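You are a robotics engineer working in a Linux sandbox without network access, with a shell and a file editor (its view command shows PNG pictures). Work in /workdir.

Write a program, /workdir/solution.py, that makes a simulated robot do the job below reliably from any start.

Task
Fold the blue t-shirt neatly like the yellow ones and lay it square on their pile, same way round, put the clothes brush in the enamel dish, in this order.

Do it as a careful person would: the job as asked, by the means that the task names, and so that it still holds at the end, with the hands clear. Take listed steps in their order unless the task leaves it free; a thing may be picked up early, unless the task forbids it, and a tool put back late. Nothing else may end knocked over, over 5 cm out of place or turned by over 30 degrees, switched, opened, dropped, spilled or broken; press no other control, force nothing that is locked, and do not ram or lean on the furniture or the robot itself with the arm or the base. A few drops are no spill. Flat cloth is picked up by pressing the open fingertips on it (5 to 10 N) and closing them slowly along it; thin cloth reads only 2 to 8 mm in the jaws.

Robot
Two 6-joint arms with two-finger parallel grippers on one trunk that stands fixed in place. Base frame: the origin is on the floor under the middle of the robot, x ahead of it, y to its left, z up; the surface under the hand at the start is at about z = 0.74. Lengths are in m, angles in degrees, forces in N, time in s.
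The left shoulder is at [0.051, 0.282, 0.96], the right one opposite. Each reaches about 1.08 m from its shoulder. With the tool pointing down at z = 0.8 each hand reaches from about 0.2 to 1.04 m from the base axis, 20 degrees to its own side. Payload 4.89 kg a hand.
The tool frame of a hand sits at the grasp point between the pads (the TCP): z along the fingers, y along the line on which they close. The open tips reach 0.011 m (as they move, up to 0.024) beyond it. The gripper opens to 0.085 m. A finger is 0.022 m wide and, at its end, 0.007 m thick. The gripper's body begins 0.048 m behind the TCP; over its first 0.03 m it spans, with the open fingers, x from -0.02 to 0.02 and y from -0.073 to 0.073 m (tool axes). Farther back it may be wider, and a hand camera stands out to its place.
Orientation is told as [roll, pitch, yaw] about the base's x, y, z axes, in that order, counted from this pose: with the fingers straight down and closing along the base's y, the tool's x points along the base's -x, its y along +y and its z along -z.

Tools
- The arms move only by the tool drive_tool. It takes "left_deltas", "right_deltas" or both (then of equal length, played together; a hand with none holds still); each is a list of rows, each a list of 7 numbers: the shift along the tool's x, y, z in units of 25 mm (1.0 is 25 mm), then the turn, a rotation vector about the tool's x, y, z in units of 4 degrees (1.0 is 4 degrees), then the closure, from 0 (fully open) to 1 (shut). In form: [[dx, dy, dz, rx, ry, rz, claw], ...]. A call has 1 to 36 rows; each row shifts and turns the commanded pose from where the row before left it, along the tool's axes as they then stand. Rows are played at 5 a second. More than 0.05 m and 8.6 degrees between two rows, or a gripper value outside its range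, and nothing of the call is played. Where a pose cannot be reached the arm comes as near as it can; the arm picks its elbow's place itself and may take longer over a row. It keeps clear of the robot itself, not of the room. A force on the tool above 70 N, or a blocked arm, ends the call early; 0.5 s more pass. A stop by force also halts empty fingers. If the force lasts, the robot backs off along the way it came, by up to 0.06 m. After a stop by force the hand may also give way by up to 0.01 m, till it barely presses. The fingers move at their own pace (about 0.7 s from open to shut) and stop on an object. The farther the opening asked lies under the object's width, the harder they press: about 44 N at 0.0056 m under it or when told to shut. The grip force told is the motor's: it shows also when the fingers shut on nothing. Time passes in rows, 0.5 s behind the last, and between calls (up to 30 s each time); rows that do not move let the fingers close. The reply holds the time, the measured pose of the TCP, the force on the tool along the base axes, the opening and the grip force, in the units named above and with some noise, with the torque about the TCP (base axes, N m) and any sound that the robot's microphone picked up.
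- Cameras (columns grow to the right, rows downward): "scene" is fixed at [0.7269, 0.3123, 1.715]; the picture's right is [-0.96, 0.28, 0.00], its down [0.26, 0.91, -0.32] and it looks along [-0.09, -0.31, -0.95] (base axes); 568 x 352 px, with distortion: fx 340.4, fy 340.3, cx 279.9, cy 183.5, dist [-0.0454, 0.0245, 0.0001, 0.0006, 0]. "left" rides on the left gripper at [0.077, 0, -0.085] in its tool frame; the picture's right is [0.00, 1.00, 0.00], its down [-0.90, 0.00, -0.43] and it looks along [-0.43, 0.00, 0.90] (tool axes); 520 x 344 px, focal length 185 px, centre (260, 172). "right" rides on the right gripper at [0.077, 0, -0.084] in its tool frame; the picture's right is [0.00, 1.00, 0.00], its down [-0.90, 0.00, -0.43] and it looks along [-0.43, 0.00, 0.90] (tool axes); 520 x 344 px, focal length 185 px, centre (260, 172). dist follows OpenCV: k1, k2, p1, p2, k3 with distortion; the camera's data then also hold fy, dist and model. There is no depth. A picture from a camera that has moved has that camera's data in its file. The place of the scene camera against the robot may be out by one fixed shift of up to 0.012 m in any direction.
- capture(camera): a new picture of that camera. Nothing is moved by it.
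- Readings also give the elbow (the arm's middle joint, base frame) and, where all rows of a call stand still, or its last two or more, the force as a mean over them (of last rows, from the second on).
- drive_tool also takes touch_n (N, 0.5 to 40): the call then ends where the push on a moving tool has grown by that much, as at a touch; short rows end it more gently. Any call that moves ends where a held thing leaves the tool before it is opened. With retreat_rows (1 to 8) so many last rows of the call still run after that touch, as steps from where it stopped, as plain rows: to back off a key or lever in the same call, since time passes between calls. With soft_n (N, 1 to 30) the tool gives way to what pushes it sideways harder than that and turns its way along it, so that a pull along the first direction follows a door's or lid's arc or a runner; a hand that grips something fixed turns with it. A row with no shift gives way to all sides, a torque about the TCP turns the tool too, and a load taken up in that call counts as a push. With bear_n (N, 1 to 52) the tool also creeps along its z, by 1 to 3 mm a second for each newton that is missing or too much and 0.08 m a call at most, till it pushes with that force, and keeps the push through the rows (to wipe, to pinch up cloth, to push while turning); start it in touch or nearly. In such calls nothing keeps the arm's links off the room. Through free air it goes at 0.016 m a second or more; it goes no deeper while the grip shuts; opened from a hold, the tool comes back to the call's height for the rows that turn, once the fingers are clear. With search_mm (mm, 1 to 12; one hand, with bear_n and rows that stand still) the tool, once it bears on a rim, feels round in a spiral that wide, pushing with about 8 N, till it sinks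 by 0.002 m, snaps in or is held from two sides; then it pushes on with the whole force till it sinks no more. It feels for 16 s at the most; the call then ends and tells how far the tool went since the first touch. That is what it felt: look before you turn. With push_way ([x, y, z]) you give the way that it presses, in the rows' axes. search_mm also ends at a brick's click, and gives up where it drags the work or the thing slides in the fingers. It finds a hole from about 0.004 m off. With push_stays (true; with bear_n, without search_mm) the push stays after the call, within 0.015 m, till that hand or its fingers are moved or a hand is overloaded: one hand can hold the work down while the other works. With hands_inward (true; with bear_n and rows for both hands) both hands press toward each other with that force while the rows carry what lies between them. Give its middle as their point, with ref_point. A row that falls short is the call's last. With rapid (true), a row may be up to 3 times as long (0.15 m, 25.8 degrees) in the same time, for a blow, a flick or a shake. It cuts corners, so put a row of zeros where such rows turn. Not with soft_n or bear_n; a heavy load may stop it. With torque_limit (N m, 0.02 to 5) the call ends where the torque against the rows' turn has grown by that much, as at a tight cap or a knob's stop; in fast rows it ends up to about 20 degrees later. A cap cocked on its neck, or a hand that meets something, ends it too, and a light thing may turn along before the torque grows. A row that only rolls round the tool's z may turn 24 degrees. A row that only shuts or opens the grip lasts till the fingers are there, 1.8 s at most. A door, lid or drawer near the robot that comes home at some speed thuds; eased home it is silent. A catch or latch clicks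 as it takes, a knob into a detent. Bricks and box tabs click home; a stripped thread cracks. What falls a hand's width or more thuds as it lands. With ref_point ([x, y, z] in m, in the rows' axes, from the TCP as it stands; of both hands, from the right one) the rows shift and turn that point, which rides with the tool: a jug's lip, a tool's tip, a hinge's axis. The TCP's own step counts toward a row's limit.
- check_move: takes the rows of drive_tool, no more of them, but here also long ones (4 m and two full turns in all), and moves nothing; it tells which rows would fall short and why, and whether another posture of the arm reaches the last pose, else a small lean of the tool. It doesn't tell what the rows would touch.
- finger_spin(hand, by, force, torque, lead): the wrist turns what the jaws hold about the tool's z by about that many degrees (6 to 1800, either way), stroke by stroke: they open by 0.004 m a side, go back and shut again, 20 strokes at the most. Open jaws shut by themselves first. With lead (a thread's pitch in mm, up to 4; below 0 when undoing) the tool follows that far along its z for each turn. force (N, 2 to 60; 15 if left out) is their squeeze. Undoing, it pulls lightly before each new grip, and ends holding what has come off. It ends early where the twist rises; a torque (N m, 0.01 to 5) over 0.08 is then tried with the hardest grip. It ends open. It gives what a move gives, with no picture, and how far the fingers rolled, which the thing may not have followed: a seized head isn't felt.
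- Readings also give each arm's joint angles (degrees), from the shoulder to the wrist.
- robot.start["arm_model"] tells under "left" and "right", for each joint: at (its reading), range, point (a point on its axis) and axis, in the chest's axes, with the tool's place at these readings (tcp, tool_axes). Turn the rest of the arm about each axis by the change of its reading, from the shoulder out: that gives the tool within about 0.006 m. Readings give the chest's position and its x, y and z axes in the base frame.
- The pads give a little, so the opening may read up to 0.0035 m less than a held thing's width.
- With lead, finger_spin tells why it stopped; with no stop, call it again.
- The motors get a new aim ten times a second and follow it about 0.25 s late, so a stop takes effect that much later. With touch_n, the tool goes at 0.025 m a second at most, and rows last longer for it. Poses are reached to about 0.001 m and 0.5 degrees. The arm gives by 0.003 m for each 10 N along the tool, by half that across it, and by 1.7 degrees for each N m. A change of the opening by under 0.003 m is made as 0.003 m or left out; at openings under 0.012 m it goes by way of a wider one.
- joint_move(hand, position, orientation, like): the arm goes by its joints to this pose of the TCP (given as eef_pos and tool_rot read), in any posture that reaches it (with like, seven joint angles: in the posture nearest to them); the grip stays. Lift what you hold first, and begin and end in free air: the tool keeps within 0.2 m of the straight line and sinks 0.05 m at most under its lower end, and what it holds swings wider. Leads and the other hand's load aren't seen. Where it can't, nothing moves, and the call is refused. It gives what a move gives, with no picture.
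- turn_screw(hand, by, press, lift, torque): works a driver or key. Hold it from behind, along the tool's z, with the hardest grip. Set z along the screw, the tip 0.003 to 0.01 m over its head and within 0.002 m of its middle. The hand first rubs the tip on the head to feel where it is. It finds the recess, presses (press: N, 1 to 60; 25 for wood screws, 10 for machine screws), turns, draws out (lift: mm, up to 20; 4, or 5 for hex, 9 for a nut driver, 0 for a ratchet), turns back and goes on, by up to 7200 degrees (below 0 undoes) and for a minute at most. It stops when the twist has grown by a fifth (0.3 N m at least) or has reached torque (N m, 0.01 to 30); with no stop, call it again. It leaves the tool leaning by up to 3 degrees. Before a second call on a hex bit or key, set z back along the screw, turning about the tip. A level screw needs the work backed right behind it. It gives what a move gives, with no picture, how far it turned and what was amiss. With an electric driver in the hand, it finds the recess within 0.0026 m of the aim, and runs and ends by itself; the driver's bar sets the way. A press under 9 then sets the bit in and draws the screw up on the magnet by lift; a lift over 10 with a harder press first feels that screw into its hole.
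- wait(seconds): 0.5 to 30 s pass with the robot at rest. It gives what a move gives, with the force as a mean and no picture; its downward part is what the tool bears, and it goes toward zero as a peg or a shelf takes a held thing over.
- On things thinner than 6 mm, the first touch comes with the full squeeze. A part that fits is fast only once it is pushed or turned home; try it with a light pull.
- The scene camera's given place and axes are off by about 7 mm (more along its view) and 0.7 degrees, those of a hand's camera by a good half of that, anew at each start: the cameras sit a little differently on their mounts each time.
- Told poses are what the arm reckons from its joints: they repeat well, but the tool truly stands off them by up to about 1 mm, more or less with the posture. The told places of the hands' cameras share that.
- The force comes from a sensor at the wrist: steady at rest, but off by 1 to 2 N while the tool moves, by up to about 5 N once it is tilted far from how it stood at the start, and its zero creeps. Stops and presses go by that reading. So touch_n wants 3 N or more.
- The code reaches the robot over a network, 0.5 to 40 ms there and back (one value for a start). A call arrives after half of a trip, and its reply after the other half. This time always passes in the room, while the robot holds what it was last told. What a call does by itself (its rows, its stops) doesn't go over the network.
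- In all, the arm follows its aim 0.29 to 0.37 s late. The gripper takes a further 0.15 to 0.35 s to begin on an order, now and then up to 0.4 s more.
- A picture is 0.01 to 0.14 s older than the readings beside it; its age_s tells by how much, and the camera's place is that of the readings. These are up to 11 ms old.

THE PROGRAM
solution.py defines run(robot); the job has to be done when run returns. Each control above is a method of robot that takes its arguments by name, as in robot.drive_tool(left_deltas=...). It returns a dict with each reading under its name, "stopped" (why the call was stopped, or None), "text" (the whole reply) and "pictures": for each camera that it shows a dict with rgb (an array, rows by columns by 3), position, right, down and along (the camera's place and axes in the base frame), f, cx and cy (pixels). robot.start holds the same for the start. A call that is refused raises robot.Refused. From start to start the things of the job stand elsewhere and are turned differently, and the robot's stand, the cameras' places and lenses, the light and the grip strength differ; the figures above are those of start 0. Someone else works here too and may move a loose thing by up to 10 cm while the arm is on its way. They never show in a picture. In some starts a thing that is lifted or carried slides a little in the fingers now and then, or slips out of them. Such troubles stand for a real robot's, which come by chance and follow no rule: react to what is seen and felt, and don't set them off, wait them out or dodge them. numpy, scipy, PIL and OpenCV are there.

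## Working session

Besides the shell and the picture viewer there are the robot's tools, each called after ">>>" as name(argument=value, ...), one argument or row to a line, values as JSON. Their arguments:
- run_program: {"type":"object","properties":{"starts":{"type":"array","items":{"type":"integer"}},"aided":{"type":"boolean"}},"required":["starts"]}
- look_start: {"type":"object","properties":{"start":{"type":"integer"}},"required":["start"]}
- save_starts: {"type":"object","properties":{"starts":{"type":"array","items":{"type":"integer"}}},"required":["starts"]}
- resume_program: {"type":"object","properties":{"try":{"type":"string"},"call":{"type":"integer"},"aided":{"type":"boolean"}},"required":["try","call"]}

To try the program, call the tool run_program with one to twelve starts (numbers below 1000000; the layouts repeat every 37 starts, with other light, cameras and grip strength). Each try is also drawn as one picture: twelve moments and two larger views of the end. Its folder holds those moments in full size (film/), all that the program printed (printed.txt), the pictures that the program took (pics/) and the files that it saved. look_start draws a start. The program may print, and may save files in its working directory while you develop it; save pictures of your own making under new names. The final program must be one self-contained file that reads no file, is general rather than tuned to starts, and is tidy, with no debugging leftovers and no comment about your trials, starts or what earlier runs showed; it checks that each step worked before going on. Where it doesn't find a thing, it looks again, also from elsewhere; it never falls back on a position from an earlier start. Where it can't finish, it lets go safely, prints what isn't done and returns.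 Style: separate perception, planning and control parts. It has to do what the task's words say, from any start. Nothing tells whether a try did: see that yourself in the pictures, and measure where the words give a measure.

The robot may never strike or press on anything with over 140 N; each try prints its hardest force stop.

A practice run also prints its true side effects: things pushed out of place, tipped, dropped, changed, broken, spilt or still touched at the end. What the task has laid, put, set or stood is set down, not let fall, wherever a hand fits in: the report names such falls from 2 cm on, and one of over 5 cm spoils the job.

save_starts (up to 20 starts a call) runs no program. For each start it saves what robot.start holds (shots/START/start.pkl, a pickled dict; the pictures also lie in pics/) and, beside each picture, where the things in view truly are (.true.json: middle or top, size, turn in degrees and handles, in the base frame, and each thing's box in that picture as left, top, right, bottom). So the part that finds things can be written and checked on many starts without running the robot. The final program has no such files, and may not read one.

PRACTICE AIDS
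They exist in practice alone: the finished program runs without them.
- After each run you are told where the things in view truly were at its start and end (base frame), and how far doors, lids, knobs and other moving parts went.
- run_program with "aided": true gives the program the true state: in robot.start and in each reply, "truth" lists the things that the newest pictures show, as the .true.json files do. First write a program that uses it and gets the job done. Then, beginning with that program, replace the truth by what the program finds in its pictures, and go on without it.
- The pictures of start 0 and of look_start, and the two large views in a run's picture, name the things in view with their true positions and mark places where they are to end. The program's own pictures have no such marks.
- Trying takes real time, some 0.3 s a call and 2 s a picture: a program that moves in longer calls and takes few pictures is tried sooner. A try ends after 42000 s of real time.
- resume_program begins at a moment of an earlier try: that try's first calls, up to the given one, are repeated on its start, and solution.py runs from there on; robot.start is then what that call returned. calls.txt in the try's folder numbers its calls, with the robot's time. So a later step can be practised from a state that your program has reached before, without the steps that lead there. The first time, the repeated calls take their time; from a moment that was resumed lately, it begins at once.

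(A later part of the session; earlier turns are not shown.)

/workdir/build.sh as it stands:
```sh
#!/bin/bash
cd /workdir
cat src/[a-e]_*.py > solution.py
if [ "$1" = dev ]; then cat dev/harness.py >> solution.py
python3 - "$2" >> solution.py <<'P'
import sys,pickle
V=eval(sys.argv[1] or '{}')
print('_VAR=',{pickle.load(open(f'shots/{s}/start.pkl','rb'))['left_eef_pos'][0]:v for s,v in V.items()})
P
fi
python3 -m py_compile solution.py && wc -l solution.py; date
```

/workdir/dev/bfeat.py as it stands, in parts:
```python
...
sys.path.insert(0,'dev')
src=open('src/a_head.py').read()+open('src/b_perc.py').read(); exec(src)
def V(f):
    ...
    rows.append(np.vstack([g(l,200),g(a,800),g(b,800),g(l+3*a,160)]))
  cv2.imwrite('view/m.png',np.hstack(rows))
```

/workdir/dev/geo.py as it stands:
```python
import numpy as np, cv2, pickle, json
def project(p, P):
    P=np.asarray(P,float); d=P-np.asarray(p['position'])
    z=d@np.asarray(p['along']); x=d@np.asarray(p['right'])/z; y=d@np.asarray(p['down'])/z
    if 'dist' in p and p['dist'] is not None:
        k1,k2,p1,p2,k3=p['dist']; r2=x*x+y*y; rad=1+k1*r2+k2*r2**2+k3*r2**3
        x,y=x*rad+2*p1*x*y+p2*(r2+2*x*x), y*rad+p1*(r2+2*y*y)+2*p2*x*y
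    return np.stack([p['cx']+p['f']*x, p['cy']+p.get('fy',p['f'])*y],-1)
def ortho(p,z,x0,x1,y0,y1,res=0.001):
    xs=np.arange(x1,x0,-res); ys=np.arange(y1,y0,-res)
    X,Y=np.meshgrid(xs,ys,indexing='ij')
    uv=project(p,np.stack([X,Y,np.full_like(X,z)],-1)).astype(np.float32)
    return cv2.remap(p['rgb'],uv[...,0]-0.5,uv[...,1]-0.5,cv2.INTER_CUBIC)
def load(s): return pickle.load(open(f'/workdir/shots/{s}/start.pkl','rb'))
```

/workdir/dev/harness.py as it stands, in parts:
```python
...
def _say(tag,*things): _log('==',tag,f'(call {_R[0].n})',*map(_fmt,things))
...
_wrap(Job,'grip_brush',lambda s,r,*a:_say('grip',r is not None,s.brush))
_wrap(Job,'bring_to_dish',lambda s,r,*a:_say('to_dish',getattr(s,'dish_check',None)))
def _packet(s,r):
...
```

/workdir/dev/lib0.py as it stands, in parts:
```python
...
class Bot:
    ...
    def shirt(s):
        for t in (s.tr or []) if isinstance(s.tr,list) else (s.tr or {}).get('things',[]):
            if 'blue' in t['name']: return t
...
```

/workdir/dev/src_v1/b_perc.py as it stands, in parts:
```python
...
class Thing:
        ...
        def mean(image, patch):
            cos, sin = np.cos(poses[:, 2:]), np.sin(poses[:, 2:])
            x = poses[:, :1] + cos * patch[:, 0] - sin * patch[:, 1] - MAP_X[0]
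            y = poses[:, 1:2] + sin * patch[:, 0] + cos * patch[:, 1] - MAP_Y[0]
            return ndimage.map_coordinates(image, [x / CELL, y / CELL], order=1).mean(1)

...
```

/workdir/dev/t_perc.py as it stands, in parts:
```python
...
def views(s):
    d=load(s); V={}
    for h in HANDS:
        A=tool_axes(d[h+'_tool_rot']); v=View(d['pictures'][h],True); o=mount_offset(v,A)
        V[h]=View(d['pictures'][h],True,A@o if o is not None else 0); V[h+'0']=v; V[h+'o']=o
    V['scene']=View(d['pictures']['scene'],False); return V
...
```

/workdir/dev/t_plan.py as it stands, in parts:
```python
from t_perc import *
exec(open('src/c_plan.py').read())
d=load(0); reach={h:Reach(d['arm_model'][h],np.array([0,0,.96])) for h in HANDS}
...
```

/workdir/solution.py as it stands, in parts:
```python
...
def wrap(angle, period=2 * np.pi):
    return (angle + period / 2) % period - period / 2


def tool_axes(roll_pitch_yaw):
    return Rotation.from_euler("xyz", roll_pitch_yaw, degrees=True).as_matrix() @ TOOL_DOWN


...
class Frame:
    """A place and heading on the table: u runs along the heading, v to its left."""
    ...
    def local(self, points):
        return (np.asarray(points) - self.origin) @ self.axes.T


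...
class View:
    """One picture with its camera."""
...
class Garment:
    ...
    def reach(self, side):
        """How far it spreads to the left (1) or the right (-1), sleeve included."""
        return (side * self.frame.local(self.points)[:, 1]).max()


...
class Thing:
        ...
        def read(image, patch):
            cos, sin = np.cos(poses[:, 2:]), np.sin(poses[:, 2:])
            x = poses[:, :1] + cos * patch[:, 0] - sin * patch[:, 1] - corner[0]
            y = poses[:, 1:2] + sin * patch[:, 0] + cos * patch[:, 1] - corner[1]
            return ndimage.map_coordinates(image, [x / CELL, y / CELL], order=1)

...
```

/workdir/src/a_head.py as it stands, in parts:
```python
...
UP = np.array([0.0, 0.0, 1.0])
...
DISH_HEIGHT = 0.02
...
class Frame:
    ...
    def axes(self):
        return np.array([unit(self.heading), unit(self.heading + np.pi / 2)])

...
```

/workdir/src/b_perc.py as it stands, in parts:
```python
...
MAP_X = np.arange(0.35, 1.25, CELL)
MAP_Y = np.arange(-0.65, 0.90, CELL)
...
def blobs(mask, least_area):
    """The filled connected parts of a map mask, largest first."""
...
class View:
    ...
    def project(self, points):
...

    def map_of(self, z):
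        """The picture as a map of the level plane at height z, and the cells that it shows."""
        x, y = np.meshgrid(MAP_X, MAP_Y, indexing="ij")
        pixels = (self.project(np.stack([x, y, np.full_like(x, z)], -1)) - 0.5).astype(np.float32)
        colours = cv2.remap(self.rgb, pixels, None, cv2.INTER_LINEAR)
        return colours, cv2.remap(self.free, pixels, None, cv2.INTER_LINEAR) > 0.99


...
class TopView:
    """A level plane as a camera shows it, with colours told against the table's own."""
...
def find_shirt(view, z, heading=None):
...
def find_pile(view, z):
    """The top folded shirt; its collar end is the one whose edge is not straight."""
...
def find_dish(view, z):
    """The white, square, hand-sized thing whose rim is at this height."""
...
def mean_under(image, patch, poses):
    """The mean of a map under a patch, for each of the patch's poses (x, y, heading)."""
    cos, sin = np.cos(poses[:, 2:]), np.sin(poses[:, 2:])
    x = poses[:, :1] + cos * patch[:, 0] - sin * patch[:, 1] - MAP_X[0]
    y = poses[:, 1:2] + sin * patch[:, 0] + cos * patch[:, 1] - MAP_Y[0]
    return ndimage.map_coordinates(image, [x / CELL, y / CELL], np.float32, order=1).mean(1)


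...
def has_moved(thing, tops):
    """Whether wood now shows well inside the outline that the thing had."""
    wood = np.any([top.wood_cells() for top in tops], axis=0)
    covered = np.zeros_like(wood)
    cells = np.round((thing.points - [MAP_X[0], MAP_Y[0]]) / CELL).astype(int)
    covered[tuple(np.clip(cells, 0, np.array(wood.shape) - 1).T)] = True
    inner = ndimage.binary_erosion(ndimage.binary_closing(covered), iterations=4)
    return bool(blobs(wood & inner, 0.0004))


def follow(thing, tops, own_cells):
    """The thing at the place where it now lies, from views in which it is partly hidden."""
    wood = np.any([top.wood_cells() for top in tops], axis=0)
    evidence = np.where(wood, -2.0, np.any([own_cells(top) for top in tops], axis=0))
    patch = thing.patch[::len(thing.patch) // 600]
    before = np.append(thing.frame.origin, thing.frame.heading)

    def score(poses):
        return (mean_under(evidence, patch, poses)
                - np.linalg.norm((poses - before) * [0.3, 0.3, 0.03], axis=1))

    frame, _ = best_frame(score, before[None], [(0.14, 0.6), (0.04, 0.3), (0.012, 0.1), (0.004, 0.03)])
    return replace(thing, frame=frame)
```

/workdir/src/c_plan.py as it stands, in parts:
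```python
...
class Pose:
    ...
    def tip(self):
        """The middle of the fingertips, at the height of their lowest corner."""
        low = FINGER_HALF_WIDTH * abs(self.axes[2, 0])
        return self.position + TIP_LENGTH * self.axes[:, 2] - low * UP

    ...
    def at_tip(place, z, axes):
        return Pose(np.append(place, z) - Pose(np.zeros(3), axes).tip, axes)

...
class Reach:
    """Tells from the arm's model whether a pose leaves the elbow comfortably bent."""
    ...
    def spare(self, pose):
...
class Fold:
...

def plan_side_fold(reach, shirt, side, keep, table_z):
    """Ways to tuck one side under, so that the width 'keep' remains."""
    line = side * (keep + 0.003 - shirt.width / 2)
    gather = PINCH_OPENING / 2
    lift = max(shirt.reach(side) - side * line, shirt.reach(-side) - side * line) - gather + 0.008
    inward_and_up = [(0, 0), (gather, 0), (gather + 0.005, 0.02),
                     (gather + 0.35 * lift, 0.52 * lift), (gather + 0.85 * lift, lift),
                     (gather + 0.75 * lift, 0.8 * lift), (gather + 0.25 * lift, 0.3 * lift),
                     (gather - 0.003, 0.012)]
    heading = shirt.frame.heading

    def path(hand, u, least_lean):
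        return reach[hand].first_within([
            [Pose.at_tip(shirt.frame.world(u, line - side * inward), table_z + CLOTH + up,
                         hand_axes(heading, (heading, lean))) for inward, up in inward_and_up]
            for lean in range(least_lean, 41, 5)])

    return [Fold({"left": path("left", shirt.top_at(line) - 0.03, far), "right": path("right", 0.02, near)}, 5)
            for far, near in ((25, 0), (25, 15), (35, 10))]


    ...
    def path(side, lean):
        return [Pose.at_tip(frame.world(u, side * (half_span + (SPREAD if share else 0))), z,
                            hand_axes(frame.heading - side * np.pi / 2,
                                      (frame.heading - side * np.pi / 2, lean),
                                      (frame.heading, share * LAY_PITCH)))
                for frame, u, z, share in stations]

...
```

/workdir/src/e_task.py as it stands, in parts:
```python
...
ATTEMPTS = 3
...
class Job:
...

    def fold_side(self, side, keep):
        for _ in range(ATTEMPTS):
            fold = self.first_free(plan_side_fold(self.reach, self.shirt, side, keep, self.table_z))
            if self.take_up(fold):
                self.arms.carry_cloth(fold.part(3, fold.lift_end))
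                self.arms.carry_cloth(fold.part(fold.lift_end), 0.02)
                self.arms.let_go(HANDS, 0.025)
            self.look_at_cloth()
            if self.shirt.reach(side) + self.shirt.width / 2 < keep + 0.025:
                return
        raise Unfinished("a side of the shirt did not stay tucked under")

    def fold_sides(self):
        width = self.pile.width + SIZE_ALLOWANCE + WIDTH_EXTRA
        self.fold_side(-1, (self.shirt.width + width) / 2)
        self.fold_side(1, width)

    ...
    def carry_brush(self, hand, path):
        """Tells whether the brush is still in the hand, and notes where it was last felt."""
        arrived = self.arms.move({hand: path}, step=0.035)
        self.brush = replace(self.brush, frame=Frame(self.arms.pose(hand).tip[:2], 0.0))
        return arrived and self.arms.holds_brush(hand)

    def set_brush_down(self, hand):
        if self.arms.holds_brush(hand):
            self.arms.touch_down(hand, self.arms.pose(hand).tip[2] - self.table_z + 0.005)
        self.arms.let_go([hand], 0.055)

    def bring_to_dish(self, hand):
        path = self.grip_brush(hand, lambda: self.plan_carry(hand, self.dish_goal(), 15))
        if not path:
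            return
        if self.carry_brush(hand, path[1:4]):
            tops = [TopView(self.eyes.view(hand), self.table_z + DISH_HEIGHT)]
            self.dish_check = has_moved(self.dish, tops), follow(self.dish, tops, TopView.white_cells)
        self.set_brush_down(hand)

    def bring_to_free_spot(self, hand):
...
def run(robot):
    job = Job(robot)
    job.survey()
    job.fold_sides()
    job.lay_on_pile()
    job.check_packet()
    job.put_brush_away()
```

```bash
cd /workdir && python3 - <<'E'
s=open('src/c_plan.py').read()
s=s.replace('''def plan_side_fold(reach, shirt, side, keep, table_z):
    """Ways to tuck one side under, so that the width 'keep' remains."""''','''def plan_side_fold(reach, shirt, side, keep, flap, table_z):
    """Ways to tuck a flap under on one side, so that the width 'keep' remains."""''')
s=s.replace("lift = max(shirt.reach(side) - side * line, shirt.reach(-side) - side * line) - gather + 0.008","lift = flap - gather + 0.005")
open('src/c_plan.py','w').write(s)
s=open('src/e_task.py').read()
s=s.replace("def fold_side(self, side, keep):","def fold_side(self, side, keep, flap):").replace("side, keep, self.table_z","side, keep, flap, self.table_z")
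s=s.replace('''        self.fold_side(-1, (self.shirt.width + width) / 2)
        self.fold_side(1, width)''','''        flap = max(self.shirt.reach(1), self.shirt.reach(-1)) - width / 2
        self.fold_side(-1, (self.shirt.width + width) / 2, flap)
        self.fold_side(1, width, flap)''')
open('src/e_task.py','w').write(s)
E
cat > dev/fake.py <<'E'
# toy world that only checks the program's logic: flat polygons, kinematic arms. fake.py START [event ...]
import sys,pickle,numpy as np,os,json,cv2,types
from scipy.spatial.transform import Rotation as Ro
N=int(sys.argv[1]); EV=set(sys.argv[2:])
os.makedirs('/tmp/fk',exist_ok=True); os.chdir('/tmp/fk'); open('log.txt','w')
m=types.ModuleType('sol'); sys.modules['sol']=m; exec(open('/workdir/solution.py').read(),m.__dict__)
def T(name):
    for c in ('scene','left','right'):
        r=[t for t in json.load(open(f'/workdir/shots/{N}/pics/000_{c}.true.json'))['things'] if name in t['name']]
        if r: return sorted(r,key=lambda t:-t.get('centre',[0,0,0])[2])[0]
def place(P,o,a): c,s=np.cos(a),np.sin(a); return np.array(P)@np.array([[c,s],[-s,c]])+o
def box(l,w): return [(-l/2,-w/2),(l/2,-w/2),(l/2,w/2),(-l/2,w/2)]
def sym(P): return P+[(u,-v) for u,v in P[::-1]]
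FOLDED=sym([(-.109,.089),(.085,.089),(.109,.05),(.095,.02)])
class R:
    class Refused(Exception): pass
    def __init__(s):
        s.start=pickle.load(open(f'/workdir/shots/{N}/start.pkl','rb')); s.st=dict(s.start); s.st['stopped']=None
        s.shirt=place(sym([(0,.166),(.28,.166),(.26,.2),(.346,.255),(.41,.166),(.44,.055),(.432,.02)]),np.mean(T('blue')['own_corners'][:2],0)[:2],0); s.sz=.743
        t=T('yellow'); s.pile=[np.array(t['centre'][:2]),np.radians(t['yaw']+90)]
        t=T('dish'); s.dish=np.array(t.get('top',t.get('centre'))[:2]); t=T('brush'); s.brush=[np.array(t['centre'][:2]),np.radians(t['yaw']+90)]
        s.held=None; s.cloth={}; s.tipped=False; s.nfold=0
    def ev(s,k):
        if k in EV: EV.remove(k); print('EVENT',k,s.st['clock']); return True
    def capture(s,camera):
        p=dict(s.start['pictures'][camera])
        if camera!='scene':
            A0=m.tool_axes(s.start[camera+'_tool_rot']); A=m.tool_axes(s.st[camera+'_tool_rot']); Q=A@A0.T
            p['position']=np.array(s.st[camera+'_eef_pos'])+Q@(np.array(p['position'])-s.start[camera+'_eef_pos'])
            for k in('right','down','along'): p[k]=Q@np.array(p[k])
        v=m.View(p,camera!='scene'); H,W=p['rgb'].shape[:2]; X,Y=np.meshgrid(np.arange(W)+.5,np.arange(H)+.5)
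        d=np.stack([(X-v.centre[0])/v.focal[0],(Y-v.centre[1])/v.focal[1],np.ones_like(X)],-1)@v.axes
        im=np.full((H,W,3),(70,80,85),np.uint8)
        def draw(P,z,col):
            M=np.zeros((1500,2200),np.uint8); cv2.fillPoly(M,[np.round((np.array(P)[:,::-1]+[1,0])*1000).astype(np.int32)],1)
            q=v.position+d*((z-v.position[2])/np.minimum(d[...,2:],-1e-6)); im[cv2.remap(M,((q[...,1]+1)*1000).astype('f4'),(q[...,0]*1000).astype('f4'),0)>0]=col
        draw([(.515,-.46),(1.4,-.46),(1.4,1.1),(.515,1.1)],.74,(150,105,72))
        L=[(place(box(.14,.14),s.dish,0),.76,(200,198,192)),(place(FOLDED,*s.pile),.771,(170,145,35))]
        if not(len(s.cloth)==2 and s.pose('left').tip[2]>.8): L.append((s.shirt,s.sz,(40,90,155)))
        if s.tipped: L+=[(place(box(.09,.03),*s.brush),.773,(30,26,24)),(place(np.array(box(.09,.016))+[0,.007],*s.brush),.774,(180,136,92))]
        elif not s.held: L.append((place(box(.09,.034),*s.brush),.768,(180,136,92)))
        for l in sorted(L,key=lambda l:l[1]): draw(*l)
        im[v.free<.5]=(20,20,20)
        p['rgb']=np.clip(cv2.GaussianBlur(im,(0,0),.6)+np.random.randn(H,W,3)*1.5,0,255).astype(np.uint8); cv2.imwrite(camera+'.png',p['rgb'][...,::-1])
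        return {**s.st,'pictures':{camera:p}}
    def pose(s,h): return m.Pose(np.array(s.st[h+'_eef_pos']),m.tool_axes(s.st[h+'_tool_rot']))
    def check_move(s,**k): return {'text':'every row is in reach'}
    def drive_tool(s,**k):
        st=s.st=dict(s.st); st['stopped']=None; st['text']=''; n=0
        assert len({len(k[a]) for a in k if a.endswith('deltas')})==1
        for h in('left','right'):
            rows=k.get(h+'_deltas')
            if not rows: continue
            n=len(rows); assert n<=36
            p=np.array(st[h+'_eef_pos']); A=m.tool_axes(st[h+'_tool_rot']); rc=m.Reach(s.start['arm_model'][h],np.array(s.start['chest position']))
            for r in rows:
                assert np.linalg.norm(r[:3])<=2 and np.linalg.norm(r[3:6])<=2.15 and 0<=r[6]<=1,r
                p=p+A@np.array(r[:3])*.025; A=A@Ro.from_rotvec(np.array(r[3:6])*4,degrees=True).as_matrix(); tip=m.Pose(p,A).tip; w=(1-r[6])*0.0852
                if rc.spare(m.Pose(p,A))<-.013: print('OUT OF REACH',h,p.round(2))
                onpile=np.abs(m.Frame(*s.pile).local(tip[:2])/[.115,.095]).max()<1
                floor=.781 if onpile else .744 if np.abs(tip[:2]-s.dish).max()<.07 else .74
                if tip[2]<floor+(.003 if s.held==h else 0):
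                    if 'touch_n' in k: st['stopped']='touch'; break
                    if tip[2]<floor-.003: print('CRASH',h,tip.round(3))
                if s.held!=h and np.linalg.norm(tip-[*s.brush[0],.76])<.13:
                    if s.ev('movebrush'): s.brush=[s.brush[0]+[.05,.06],s.brush[1]+.4]
                    if s.ev('brushonshirt'): s.brush=[s.brush[0]+[0,-.09],s.brush[1]]
                if s.held==h and np.linalg.norm(tip[:2]-s.dish)<.1 and s.ev('movedish'): s.dish=s.dish+[.06,.07]
                if s.cloth and np.linalg.norm(tip[:2]-s.pile[0])<.2 and tip[2]>.95 and s.ev('movepile'): s.pile=[s.pile[0]+[.02,.07],s.pile[1]+.15]
                if not s.cloth and h=='left' and tip[2]<.85 and s.ev('moveshirt'): s.shirt=s.shirt+[.02,.04]
                if s.held==h:
                    s.brush=[tip[:2],np.arctan2(-A[0,1],A[1,1])]
                    if w>.04: s.held=None
                    elif tip[2]>.77 and tip[0]>.78 and (s.ev('slip') or (s.ev('tip') and not setattr(s,'tipped',True))): s.held=None; st['stopped']='left the tool'; break
                elif w<.03 and tip[2]<.765 and np.linalg.norm(tip[:2]-s.brush[0])<.02 and abs(m.wrap(np.arctan2(-A[0,1],A[1,1])-s.brush[1],np.pi))<.3 and st[h+'_grip_width']>.05: s.held=h
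                if 'bear_n' in k and w<.002 and h not in s.cloth and r is rows[-1] and not s.ev('miss'): s.cloth[h]=[tip,0]
                if h in s.cloth:
                    s.cloth[h][1]=max(s.cloth[h][1],tip[2])
                    if w>.02:
                        t0,top=s.cloth.pop(h)
                        if h=='right' and top>.85:
                            if onpile: a=np.arctan2(A[1,1],A[0,1]); a=m.wrap(a,np.pi); s.shirt=place(np.array(FOLDED)*1.03+[.1,abs(s.pose('left').tip[1]-tip[1])/2],tip[:2],a); s.sz=.796
                            elif tip[1]<s.shirt[:,1].mean(): s.shirt[:,1]=np.maximum(s.shirt[:,1],tip[1]-.016)
                            else: s.shirt[:,1]=np.minimum(s.shirt[:,1],tip[1]+.016)
            st[h+'_eef_pos']=p.round(4).tolist(); st[h+'_tool_rot']=Ro.from_matrix(A@m.TOOL_DOWN).as_euler('xyz',degrees=True).round(1).tolist()
            st[h+'_grip_width']=round(max(.034 if s.held==h else 0.004 if h in s.cloth else 0,w),4)
        st['clock']=round(st['clock']+0.5+0.2*n,1); return st
m.mount_offset=lambda *a:None
r=R(); m.run(r); print(N,'t',r.st['clock'],'brush-dish',(r.brush[0]-r.dish).round(3),'shirt-pile',((r.shirt.max(0)+r.shirt.min(0))/2-r.pile[0]).round(3),'unused',EV)
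E
./build.sh dev "{}" && time python3 dev/fake.py 2 && grep -v '^#' /tmp/fk/log.txt | cut -c1-200
```

```text
1069 solution.py
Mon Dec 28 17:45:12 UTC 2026
{}
packet overhang [-3. -2. -2. -1.] widths [183, 184, 184, 183, 183]
2 t 105.6 brush-dish [-0.  0.] shirt-pile [0.    0.001] unused set()
{}
== look (call 4) G(o=[0.545  0.2401] hd=-0.0 w=0.3329 l=0.4370 L=0.252 R=0.250 whole=True) G(o=[ 0.5495 -0.1136] hd=-4.9 w=0.1804 l=0.2195 L=0.091 R=0.091 whole=True)
== survey (call 7) 0.78 T(o=[0.667 0.591] hd=98.7 True)
== has_moved (call 11) False G(o=[0.545  0.2401] hd=-0.0 w=0.3329 l=0.4370 L=0.252 R=0.250 whole=True)
== take_up (call 14) True
== look (call 21) G(o=[0.545  0.2759] hd=0.1 w=0.2611 l=0.4370 L=0.218 R=0.130 whole=True) G(o=[ 0.5494 -0.1136] hd=-4.8 w=0.1804 l=0.2193 L=0.090 R=0.090 whole=True)
== has_moved (call 25) False G(o=[0.545  0.2759] hd=0.1 w=0.2611 l=0.4370 L=0.218 R=0.130 whole=True)
== take_up (call 28) True
== look (call 35) G(o=[0.545  0.2395] hd=0.0 w=0.1881 l=0.4370 L=0.094 R=0.094 whole=True) G(o=[ 0.5495 -0.1136] hd=-4.9 w=0.1804 l=0.2195 L=0.090 R=0.090 whole=True)
== has_moved (call 39) False G(o=[0.545  0.2395] hd=0.0 w=0.1881 l=0.4370 L=0.094 R=0.094 whole=True)
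== take_up (call 42) True
== has_moved (call 45) False G(o=[ 0.5495 -0.1136] hd=-4.9 w=0.1804 l=0.2195 L=0.090 R=0.090 whole=True)
== follow (call 45) G(o=[ 0.5495 -0.1136] hd=-4.9 w=0.1804 l=0.2195 L=0.090 R=0.090 whole=True)
== packet (call 50) G(o=[ 0.5479 -0.1133] hd=-4.7 w=0.1860 l=0.2253 L=0.093 R=0.094 whole=True) [-3. -2. -2. -1.]
== dish (call 53) T(o=[ 0.9  -0.14] hd=90.0 True)
== brush (call 56) T(o=[0.667 0.587] hd=100.9 True)
== grip (call 61) True T(o=[0.6673 0.5883] hd=101.3 True)
== brush (call 68) T(o=[0.6758 0.2   ] hd=0.0 True)
== grip (call 73) True T(o=[0.676 0.2  ] hd=0.0 True)
== has_moved (call 75) False T(o=[ 0.9  -0.14] hd=90.0 True)
== to_dish (call 78) False T(o=[ 0.9  -0.14] hd=90.0 True)
== brush (call 80) T(o=[ 0.9  -0.14] hd=0.0 True)
== dish (call 82) T(o=[ 0.9  -0.14] hd=90.0 True)
real	0m4.061s
user	0m2.907s
sys	0m0.751s
```

```bash
cd /workdir && cat > dev/t_moved.py <<'E'
import sys,json,cv2,numpy as np,glob,time
exec(open('src/a_head.py').read()+open('src/b_perc.py').read())
np.set_printoptions(precision=1,suppress=True)
def VV(f):
    p=json.load(open(f[:-4]+'.json')); p['rgb']=cv2.imread(f)[...,::-1]; return View(p,'scene' not in f)
for s in (0,4,6,11,13,14,31):
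    L=[VV(f) for f in sorted(glob.glob(f'runs/006_start{s}/pics/*_left.png'))]; R=[VV(f) for f in sorted(glob.glob(f'runs/006_start{s}/pics/*_right.png'))]
    out=[]
    for k in (1,6,11):
        g=find_shirt(L[k],.744,0.); tops=[TopView(v[k+1],.744) for v in (L,R)]
        out.append((has_moved(g,tops),[has_moved(replace(g,frame=Frame(g.frame.origin+d,g.frame.heading)),tops) for d in ([.02,0],[-.02,0],[0,.02],[0,-.02])].count(True)))
    p=find_pile(R[11],.77); tops=[TopView(v[14],.77) for v in (L,R)]
    res=[]
    for d,a in (([0,0],0),([.06,0],.1),([-.06,0],-.2),([0,.09],0),([.03,-.08],.3),([0,.025],0),([.025,0],0),([-.025,0],0)):
        q=replace(p,frame=Frame(p.frame.origin+d,p.frame.heading+a)); f=follow(q,tops,TopView.yellow_cells)
        res.append(f"{int(has_moved(q,tops))}:{(f.middle-p.middle)*1e3}{np.degrees(f.frame.heading-p.frame.heading):.0f}")
    print(s,'shirt',out); print('  pile',*res)
    if s in (4,6,13,14):
        p=find_dish(R[16],.76); tops=[TopView(R[-2],.76)]; res=[]
        for d,a in (([0,0],0),([.06,0],.1),([-.06,0],-.2),([0,.09],0),([.03,-.08],.3),([0,.025],0),([.025,0],0),([-.025,0],0)):
            q=replace(p,frame=Frame(p.frame.origin+d,p.frame.heading+a)); f=follow(q,tops,TopView.white_cells)
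            res.append(f"{int(has_moved(q,tops))}:{(f.middle-p.middle)*1e3}{np.degrees(f.frame.heading-p.frame.heading):.0f}")
        print('  dish',*res)
        if s==4: cv2.imwrite('view/m.png',np.hstack([R[-2].rgb[::-1,::-1,::-1],R[14].rgb[::-1,::-1,::-1]]))
E
python3 dev/t_moved.py; for s in 0 3 4 6 13 19 24 26 29 34; do python3 dev/fake.py $s | grep -v '^{\|^packet'; done; for e in movebrush movedish movepile moveshirt slip miss; do python3 dev/fake.py 0 $e | grep -v '^{'; done
```

```text
0 shirt [(False, 2), (False, 2), (False, 2)]
  pile 0:[ 6.  -9.7]0 1:[  6. -10.]0 1:[ 6.  -9.7]0 1:[ 6.  -9.7]0 1:[ 6.  -9.7]0 1:[ 6.  -9.7]0 0:[ 6.  -9.7]0 1:[ 6.  -9.7]0
4 shirt [(False, 3), (False, 1), (False, 4)]
  pile 0:[12.  -0.5]0 1:[12. -0.]-0 1:[12.  -0.5]0 1:[12.  0.]0 1:[12.  -0.5]0 1:[12.  -0.5]0 0:[12.  0.]0 1:[12.  -0.5]0
  dish 1:[ 116. -196.]-24 1:[ 124. -196.]-19 1:[-190.   -1.]-3 1:[-98. 266.]30 1:[  72. -238.]10 1:[ 143. -171.]-7 1:[ 119. -196.]-22 1:[6. 2.]-0
6 shirt [(False, 2), (False, 2), (False, 3)]
  pile 0:[ 4.2 -0.5]2 1:[ 4.2 -0.5]2 1:[ 4.2 -0.5]2 1:[4.1 0.4]1 1:[4.1 0.4]1 1:[ 4.2 -0.5]2 0:[ 4.2 -0.5]2 1:[ 4.2 -0.5]2
  dish 1:[2. 0.]0 1:[ 122. -196.]-23 1:[-196.    0.]-0 1:[-97. 265.]30 1:[  63. -251.]18 1:[ 152. -171.]-6 1:[ 122. -196.]-25 1:[2. 0.]0
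11 shirt [(False, 3), (False, 2), (False, 3)]
  pile 0:[-1.7  1.3]-1 1:[-1.7  1.3]-1 1:[-1.7  1.3]-1 1:[-1.7  1.3]-1 1:[-1.7  1.3]-1 1:[-1.7  1.3]-1 1:[-1.7  1.3]-1 0:[-1.7  1.3]-1
13 shirt [(True, 3), (False, 3), (False, 4)]
  pile 0:[2.9 5.4]-1 1:[2.9 5.4]-1 1:[2.9 5.1]-1 1:[2.9 6.1]-1 1:[3.1 3.7]1 1:[2.9 6.1]-1 0:[4.  2.5]-0 1:[2.9 5.4]-1
  dish 1:[2. 0.]0 1:[ 119. -195.]-26 1:[2. 0.]-0 1:[-184.  201.]-15 1:[  90. -233.]13 1:[2. 0.]0 1:[2. 0.]0 1:[2. 0.]0
14 shirt [(False, 4), (False, 3), (False, 3)]
  pile 0:[-2.  -0.7]0 1:[-2.  -0.7]0 1:[-2.  -0.7]0 1:[-1.7 -1.8]-2 1:[-2.  0.]0 1:[-1.7 -1.8]-2 0:[-2.  -0.7]0 1:[-2.  -0.7]0
  dish 1:[2. 0.]0 1:[ 115. -196.]-23 1:[-200.    0.]0 1:[157. 113.]-11 1:[  61. -246.]18 1:[ 145. -171.]-3 1:[ 115. -196.]-23 1:[2. 0.]0
31 shirt [(False, 4), (False, 4), (False, 3)]
  pile 0:[-4. -2.]0 1:[-4. -2.]-0 1:[-4. -2.]0 1:[-2.7 -2.4]-3 1:[-2.3 -2.1]-1 1:[-2.7 -2.4]-3 0:[-4. -2.]0 1:[-4. -2.]0
0 t 103.8 brush-dish [0. 0.] shirt-pile [ 0.001 -0.   ] unused set()
3 t 104.2 brush-dish [0.001 0.   ] shirt-pile [ 0.002 -0.   ] unused set()
4 t 105.8 brush-dish [-0.  0.] shirt-pile [ 0.003 -0.   ] unused set()
6 t 91.1 brush-dish [0. 0.] shirt-pile [0.    0.001] unused set()
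13 t 102.2 brush-dish [0. 0.] shirt-pile [0. 0.] unused set()
19 t 103.2 brush-dish [-0.  0.] shirt-pile [ 0.    -0.001] unused set()
24 t 105.0 brush-dish [0.001 0.   ] shirt-pile [ 0.001 -0.   ] unused set()
26 t 104.0 brush-dish [0.001 0.   ] shirt-pile [ 0.001 -0.001] unused set()
29 t 102.6 brush-dish [-0.  0.] shirt-pile [ 0.001 -0.001] unused set()
34 t 104.0 brush-dish [-0.  0.] shirt-pile [ 0.002 -0.001] unused set()
packet overhang [-3. -2. -2. -2.] widths [182, 184, 182, 184, 184]
EVENT movebrush 69.0
0 t 107.0 brush-dish [0. 0.] shirt-pile [ 0.001 -0.   ] unused set()
packet overhang [-3. -2. -0. -2.] widths [182, 182, 184, 184, 184]
EVENT movedish 94.0
0 t 117.9 brush-dish [-0. -0.] shirt-pile [ 0.002 -0.   ] unused set()
EVENT movepile 47.2
packet overhang [-3. -1. -2. -3.] widths [182, 183, 183, 183, 183]
0 t 105.1 brush-dish [0. 0.] shirt-pile [-0.002 -0.002] unused set()
EVENT moveshirt 8.0
packet overhang [-3. -2. -2. -2.] widths [182, 182, 184, 184, 184]
0 t 109.9 brush-dish [0. 0.] shirt-pile [ 0.001 -0.001] unused set()
packet overhang [-3. -2. -0. -2.] widths [182, 182, 184, 184, 184]
EVENT slip 94.0
0 t 114.6 brush-dish [0. 0.] shirt-pile [ 0.002 -0.001] unused set()
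EVENT miss 11.0
packet overhang [-3. -2. -2. -2.] widths [182, 182, 184, 184, 184]
0 t 115.6 brush-dish [0. 0.] shirt-pile [ 0.001 -0.001] unused set()[ WARN:0@5.254] global loadsave.cpp:1063 imwrite_ Unsupported depth image for selected encoder is fallbacked to CV_8U.
```

View /workdir/view/m.png

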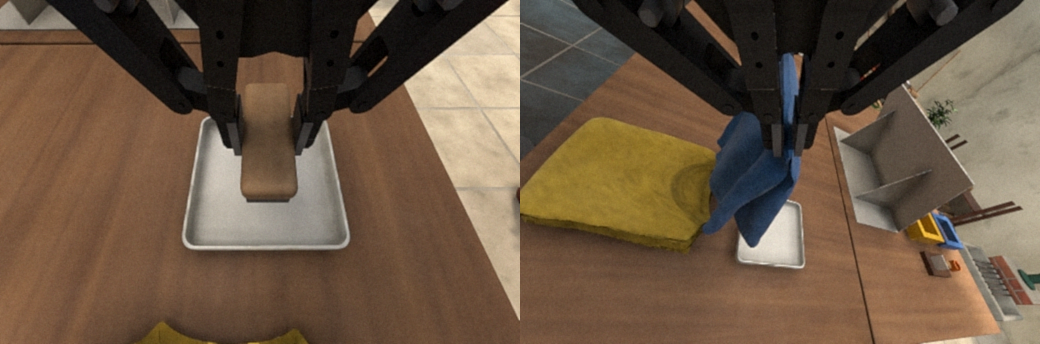

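```bash
cd /workdir && python3 - <<'E'
import sys; sys.path.insert(0,'dev')
exec(open('dev/t_perc.py').read().split("if __name__")[0])
D=[];F=[]
for s in range(37):
    V=views(s); td=T(s,'dish'); td=np.array(td.get('top',td.get('centre')))[:2]
    for k in ('right','scene'):
        t=TopView(V[k],.76); X,Y=np.meshgrid(MAP_X,MAP_Y,indexing='ij')
        m=(abs(X-td[0])<.05)&(abs(Y-td[1])<.05)&t.shown; f=(X>.65)&(X<1)&(Y<td[1]-.25)&t.shown&(t.red>-.2)&(t.green-t.red>.1)
        b=t.blue-t.red
        if m.sum()>500: D.append(np.percentile(b[m],[20,50,90]))
        if f.sum()>500: F.append(np.percentile(b[f],[10,50,90]))
np.set_printoptions(precision=2)
print(np.min(D,0),np.median(D,0),np.max(D,0)); print(np.min(F,0),np.median(F,0),np.max(F,0))
E
```

```text
[0.41 0.41 0.42] [0.49 0.5  0.51] [0.64 0.73 0.74]
[0.23 0.24 0.26] [0.3  0.33 0.37] [0.45 0.56 0.62]
```

```bash
cd /workdir && python3 - <<'E'
s=open('src/b_perc.py').read()
s=s.replace('''    def map_of(self, z):''','''    def hide_held_brush(self, tip, across):
        corners = [tip + u * np.cross(UP, across) + v * across + w * UP
                   for u in (-0.062, 0.062) for v in (-0.024, 0.024) for w in (-0.008, 0.032)]
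        cv2.fillConvexPoly(self.free, cv2.convexHull(self.project(corners).astype(np.int32)), 0)

    def map_of(self, z):''')
s=s.replace('''    patch = thing.patch[::len(thing.patch) // 600]
''','''    patch = thing.patch[::len(thing.patch) // 600]
    wider = 1.5 * patch - 0.5 * patch.mean(0)
''').replace('''        return (mean_under(evidence, patch, poses)
                - np.linalg.norm((poses - before) * [0.3, 0.3, 0.03], axis=1))''','''        return (mean_under(evidence, patch, poses) - mean_under(evidence.clip(0), wider, poses)
                - np.linalg.norm((poses - before) * [0.3, 0.3, 0.03], axis=1))''').replace("[(0.14, 0.6), (0.04, 0.3)","[(0.11, 0.6), (0.03, 0.3)").replace("iterations=4)\n    return bool(blobs(wood & inner","iterations=5)\n    return bool(blobs(wood & inner")
open('src/b_perc.py','w').write(s)
s=open('src/e_task.py').read()
s=s.replace('''        if self.carry_brush(hand, path[1:4]):
            tops = [TopView(self.eyes.view(hand), self.table_z + DISH_HEIGHT)]
            self.dish_check = has_moved(self.dish, tops), follow(self.dish, tops, TopView.white_cells)
        self.set_brush_down(hand)
''','''        path = path[1:4]
        for _ in range(ATTEMPTS):
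            if not self.carry_brush(hand, path):
                break
            view, pose = self.eyes.view(hand), self.arms.pose(hand)
            view.hide_held_brush(pose.tip, pose.axes[:, 1])
            tops = [TopView(view, self.table_z + DISH_HEIGHT)]
            if not has_moved(self.dish, tops):
                break
            self.dish = follow(self.dish, tops, TopView.white_cells)
            path = [Pose.at_tip(self.dish.middle, path[-1].tip[2], path[-1].axes)]
        self.set_brush_down(hand)
''')
open('src/e_task.py','w').write(s)
s=open('dev/t_moved.py').read()
s=s.replace("p=find_dish(R[16],.76); tops","p=find_dish(R[16],.76); R[-2].hide_held_brush(R[-2].position+[.078,0,-.083-.024],np.array([0,1.,0])); tops")
open('dev/t_moved.py','w').write(s)
s=open('dev/harness.py').read()
s=s.replace("_say('to_dish',getattr(s,'dish_check',None))","_say('to_dish',s.dish)")
open('dev/harness.py','w').write(s)
E
python3 dev/t_moved.py 2>/dev/null; ./build.sh dev "{}"; python3 dev/fake.py 0 movedish movepile
```

```text
0 shirt [(False, 2), (False, 2), (False, 2)]
  pile 0:[ 8.3 -5.3]1 1:[ 8.8 -4.8]1 1:[ 9.2 -6.4]3 1:[ 9.1 -6.6]3 1:[ 6.6 -8.1]3 1:[ 8.4 -4.9]1 0:[ 8.8 -5. ]2 1:[ 6.6 -8.6]3
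4 shirt [(False, 3), (False, 1), (False, 4)]
  pile 0:[11.5  0. ]0 1:[11.5 -0. ]-0 1:[12.  -0.2]0 1:[13.5 -2.1]-1 1:[12.  -0.5]0 1:[12.5 -2.4]-1 0:[12.  -0.5]0 1:[12.  -0.5]0
  dish 0:[6.5 2. ]1 0:[8. 2.]3 1:[6.5 2. ]1 1:[8. 2.]3 1:[6.  2.5]0 1:[6.5 2.5]1 0:[6. 2.]0 1:[6. 2.]0
6 shirt [(False, 2), (False, 1), (False, 3)]
  pile 0:[ 4.7 -0.6]2 1:[ 5.2 -0.5]2 1:[ 4.7 -0.6]2 1:[ 4.7 -0.2]2 1:[4.7 0.3]2 1:[ 3.4 -1.1]-1 0:[ 5.2 -0.5]2 1:[ 4.7 -0.6]2
  dish 0:[4. 0.]0 0:[4. 0.]0 1:[2.5 0. ]0 1:[4. 0.]0 1:[ 2.5 -0.5]-1 1:[ 2.  -0.5]-1 0:[4. 0.]0 1:[2.5 0. ]0
11 shirt [(False, 2), (False, 1), (False, 2)]
  pile 0:[-1.7  1.1]-1 0:[-1.2  0.6]-1 1:[-1.6  1. ]-2 1:[-1.7  1.1]-1 1:[-1.7  1.1]-1 1:[-1.7  0.6]-1 0:[-1.2  1.1]-1 0:[-1.7  1.1]-1
13 shirt [(True, 3), (False, 3), (False, 4)]
  pile 0:[3.1 3.9]1 1:[2.9 5.4]-1 1:[2.4 6.4]-1 1:[2.9 5.9]-1 1:[3.6 3.9]1 1:[2.4 6.4]-1 0:[2.9 5.9]-1 1:[2.4 6.4]-1
  dish 0:[4.  3.5]4 0:[2. 6.]0 1:[50.5 -9.5]-11 1:[3.  3.5]3 1:[4.5 2.5]7 1:[5.5 3. ]7 0:[48.5 -8.5]-9 1:[3.5 3.5]4
14 shirt [(False, 4), (False, 2), (False, 3)]
  pile 0:[-2.  -0.7]0 1:[-1.6 -1.2]0 1:[-2.1 -1. ]0 1:[-2.  -0.7]0 1:[-1.6 -0.9]1 1:[-2.  -0.7]0 0:[-1.6 -1.2]0 1:[-2.  0.]0
  dish 0:[2. 2.]0 0:[2. 2.]0 1:[2.5 1. ]1 1:[2. 2.]0 1:[2.5 1.5]0 1:[3.  1.5]2 0:[2. 2.]0 1:[2.5 1. ]1
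31 shirt [(False, 4), (False, 4), (False, 3)]
  pile 0:[-4. -3.]0 1:[-2.2 -2.4]-3 1:[-2.7 -2.4]-3 1:[-2.6 -2.1]-2 1:[-4. -3.]0 1:[-2.7 -2.4]-3 0:[-2.2 -2.4]-3 1:[-2.6 -2.6]-2
1083 solution.py
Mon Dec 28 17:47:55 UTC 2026
{}
EVENT movepile 47.2
packet overhang [-3. -1. -1. -3.] widths [184, 183, 184, 184, 185]
EVENT movedish 95.1
OUT OF REACH right [ 0.96 -0.22  0.82]
OUT OF REACH right [ 0.96 -0.22  0.84]
OUT OF REACH right [ 0.96 -0.22  0.87]
0 t 106.2 brush-dish [ 0.001 -0.001] shirt-pile [-0.002 -0.002] unused set()
```

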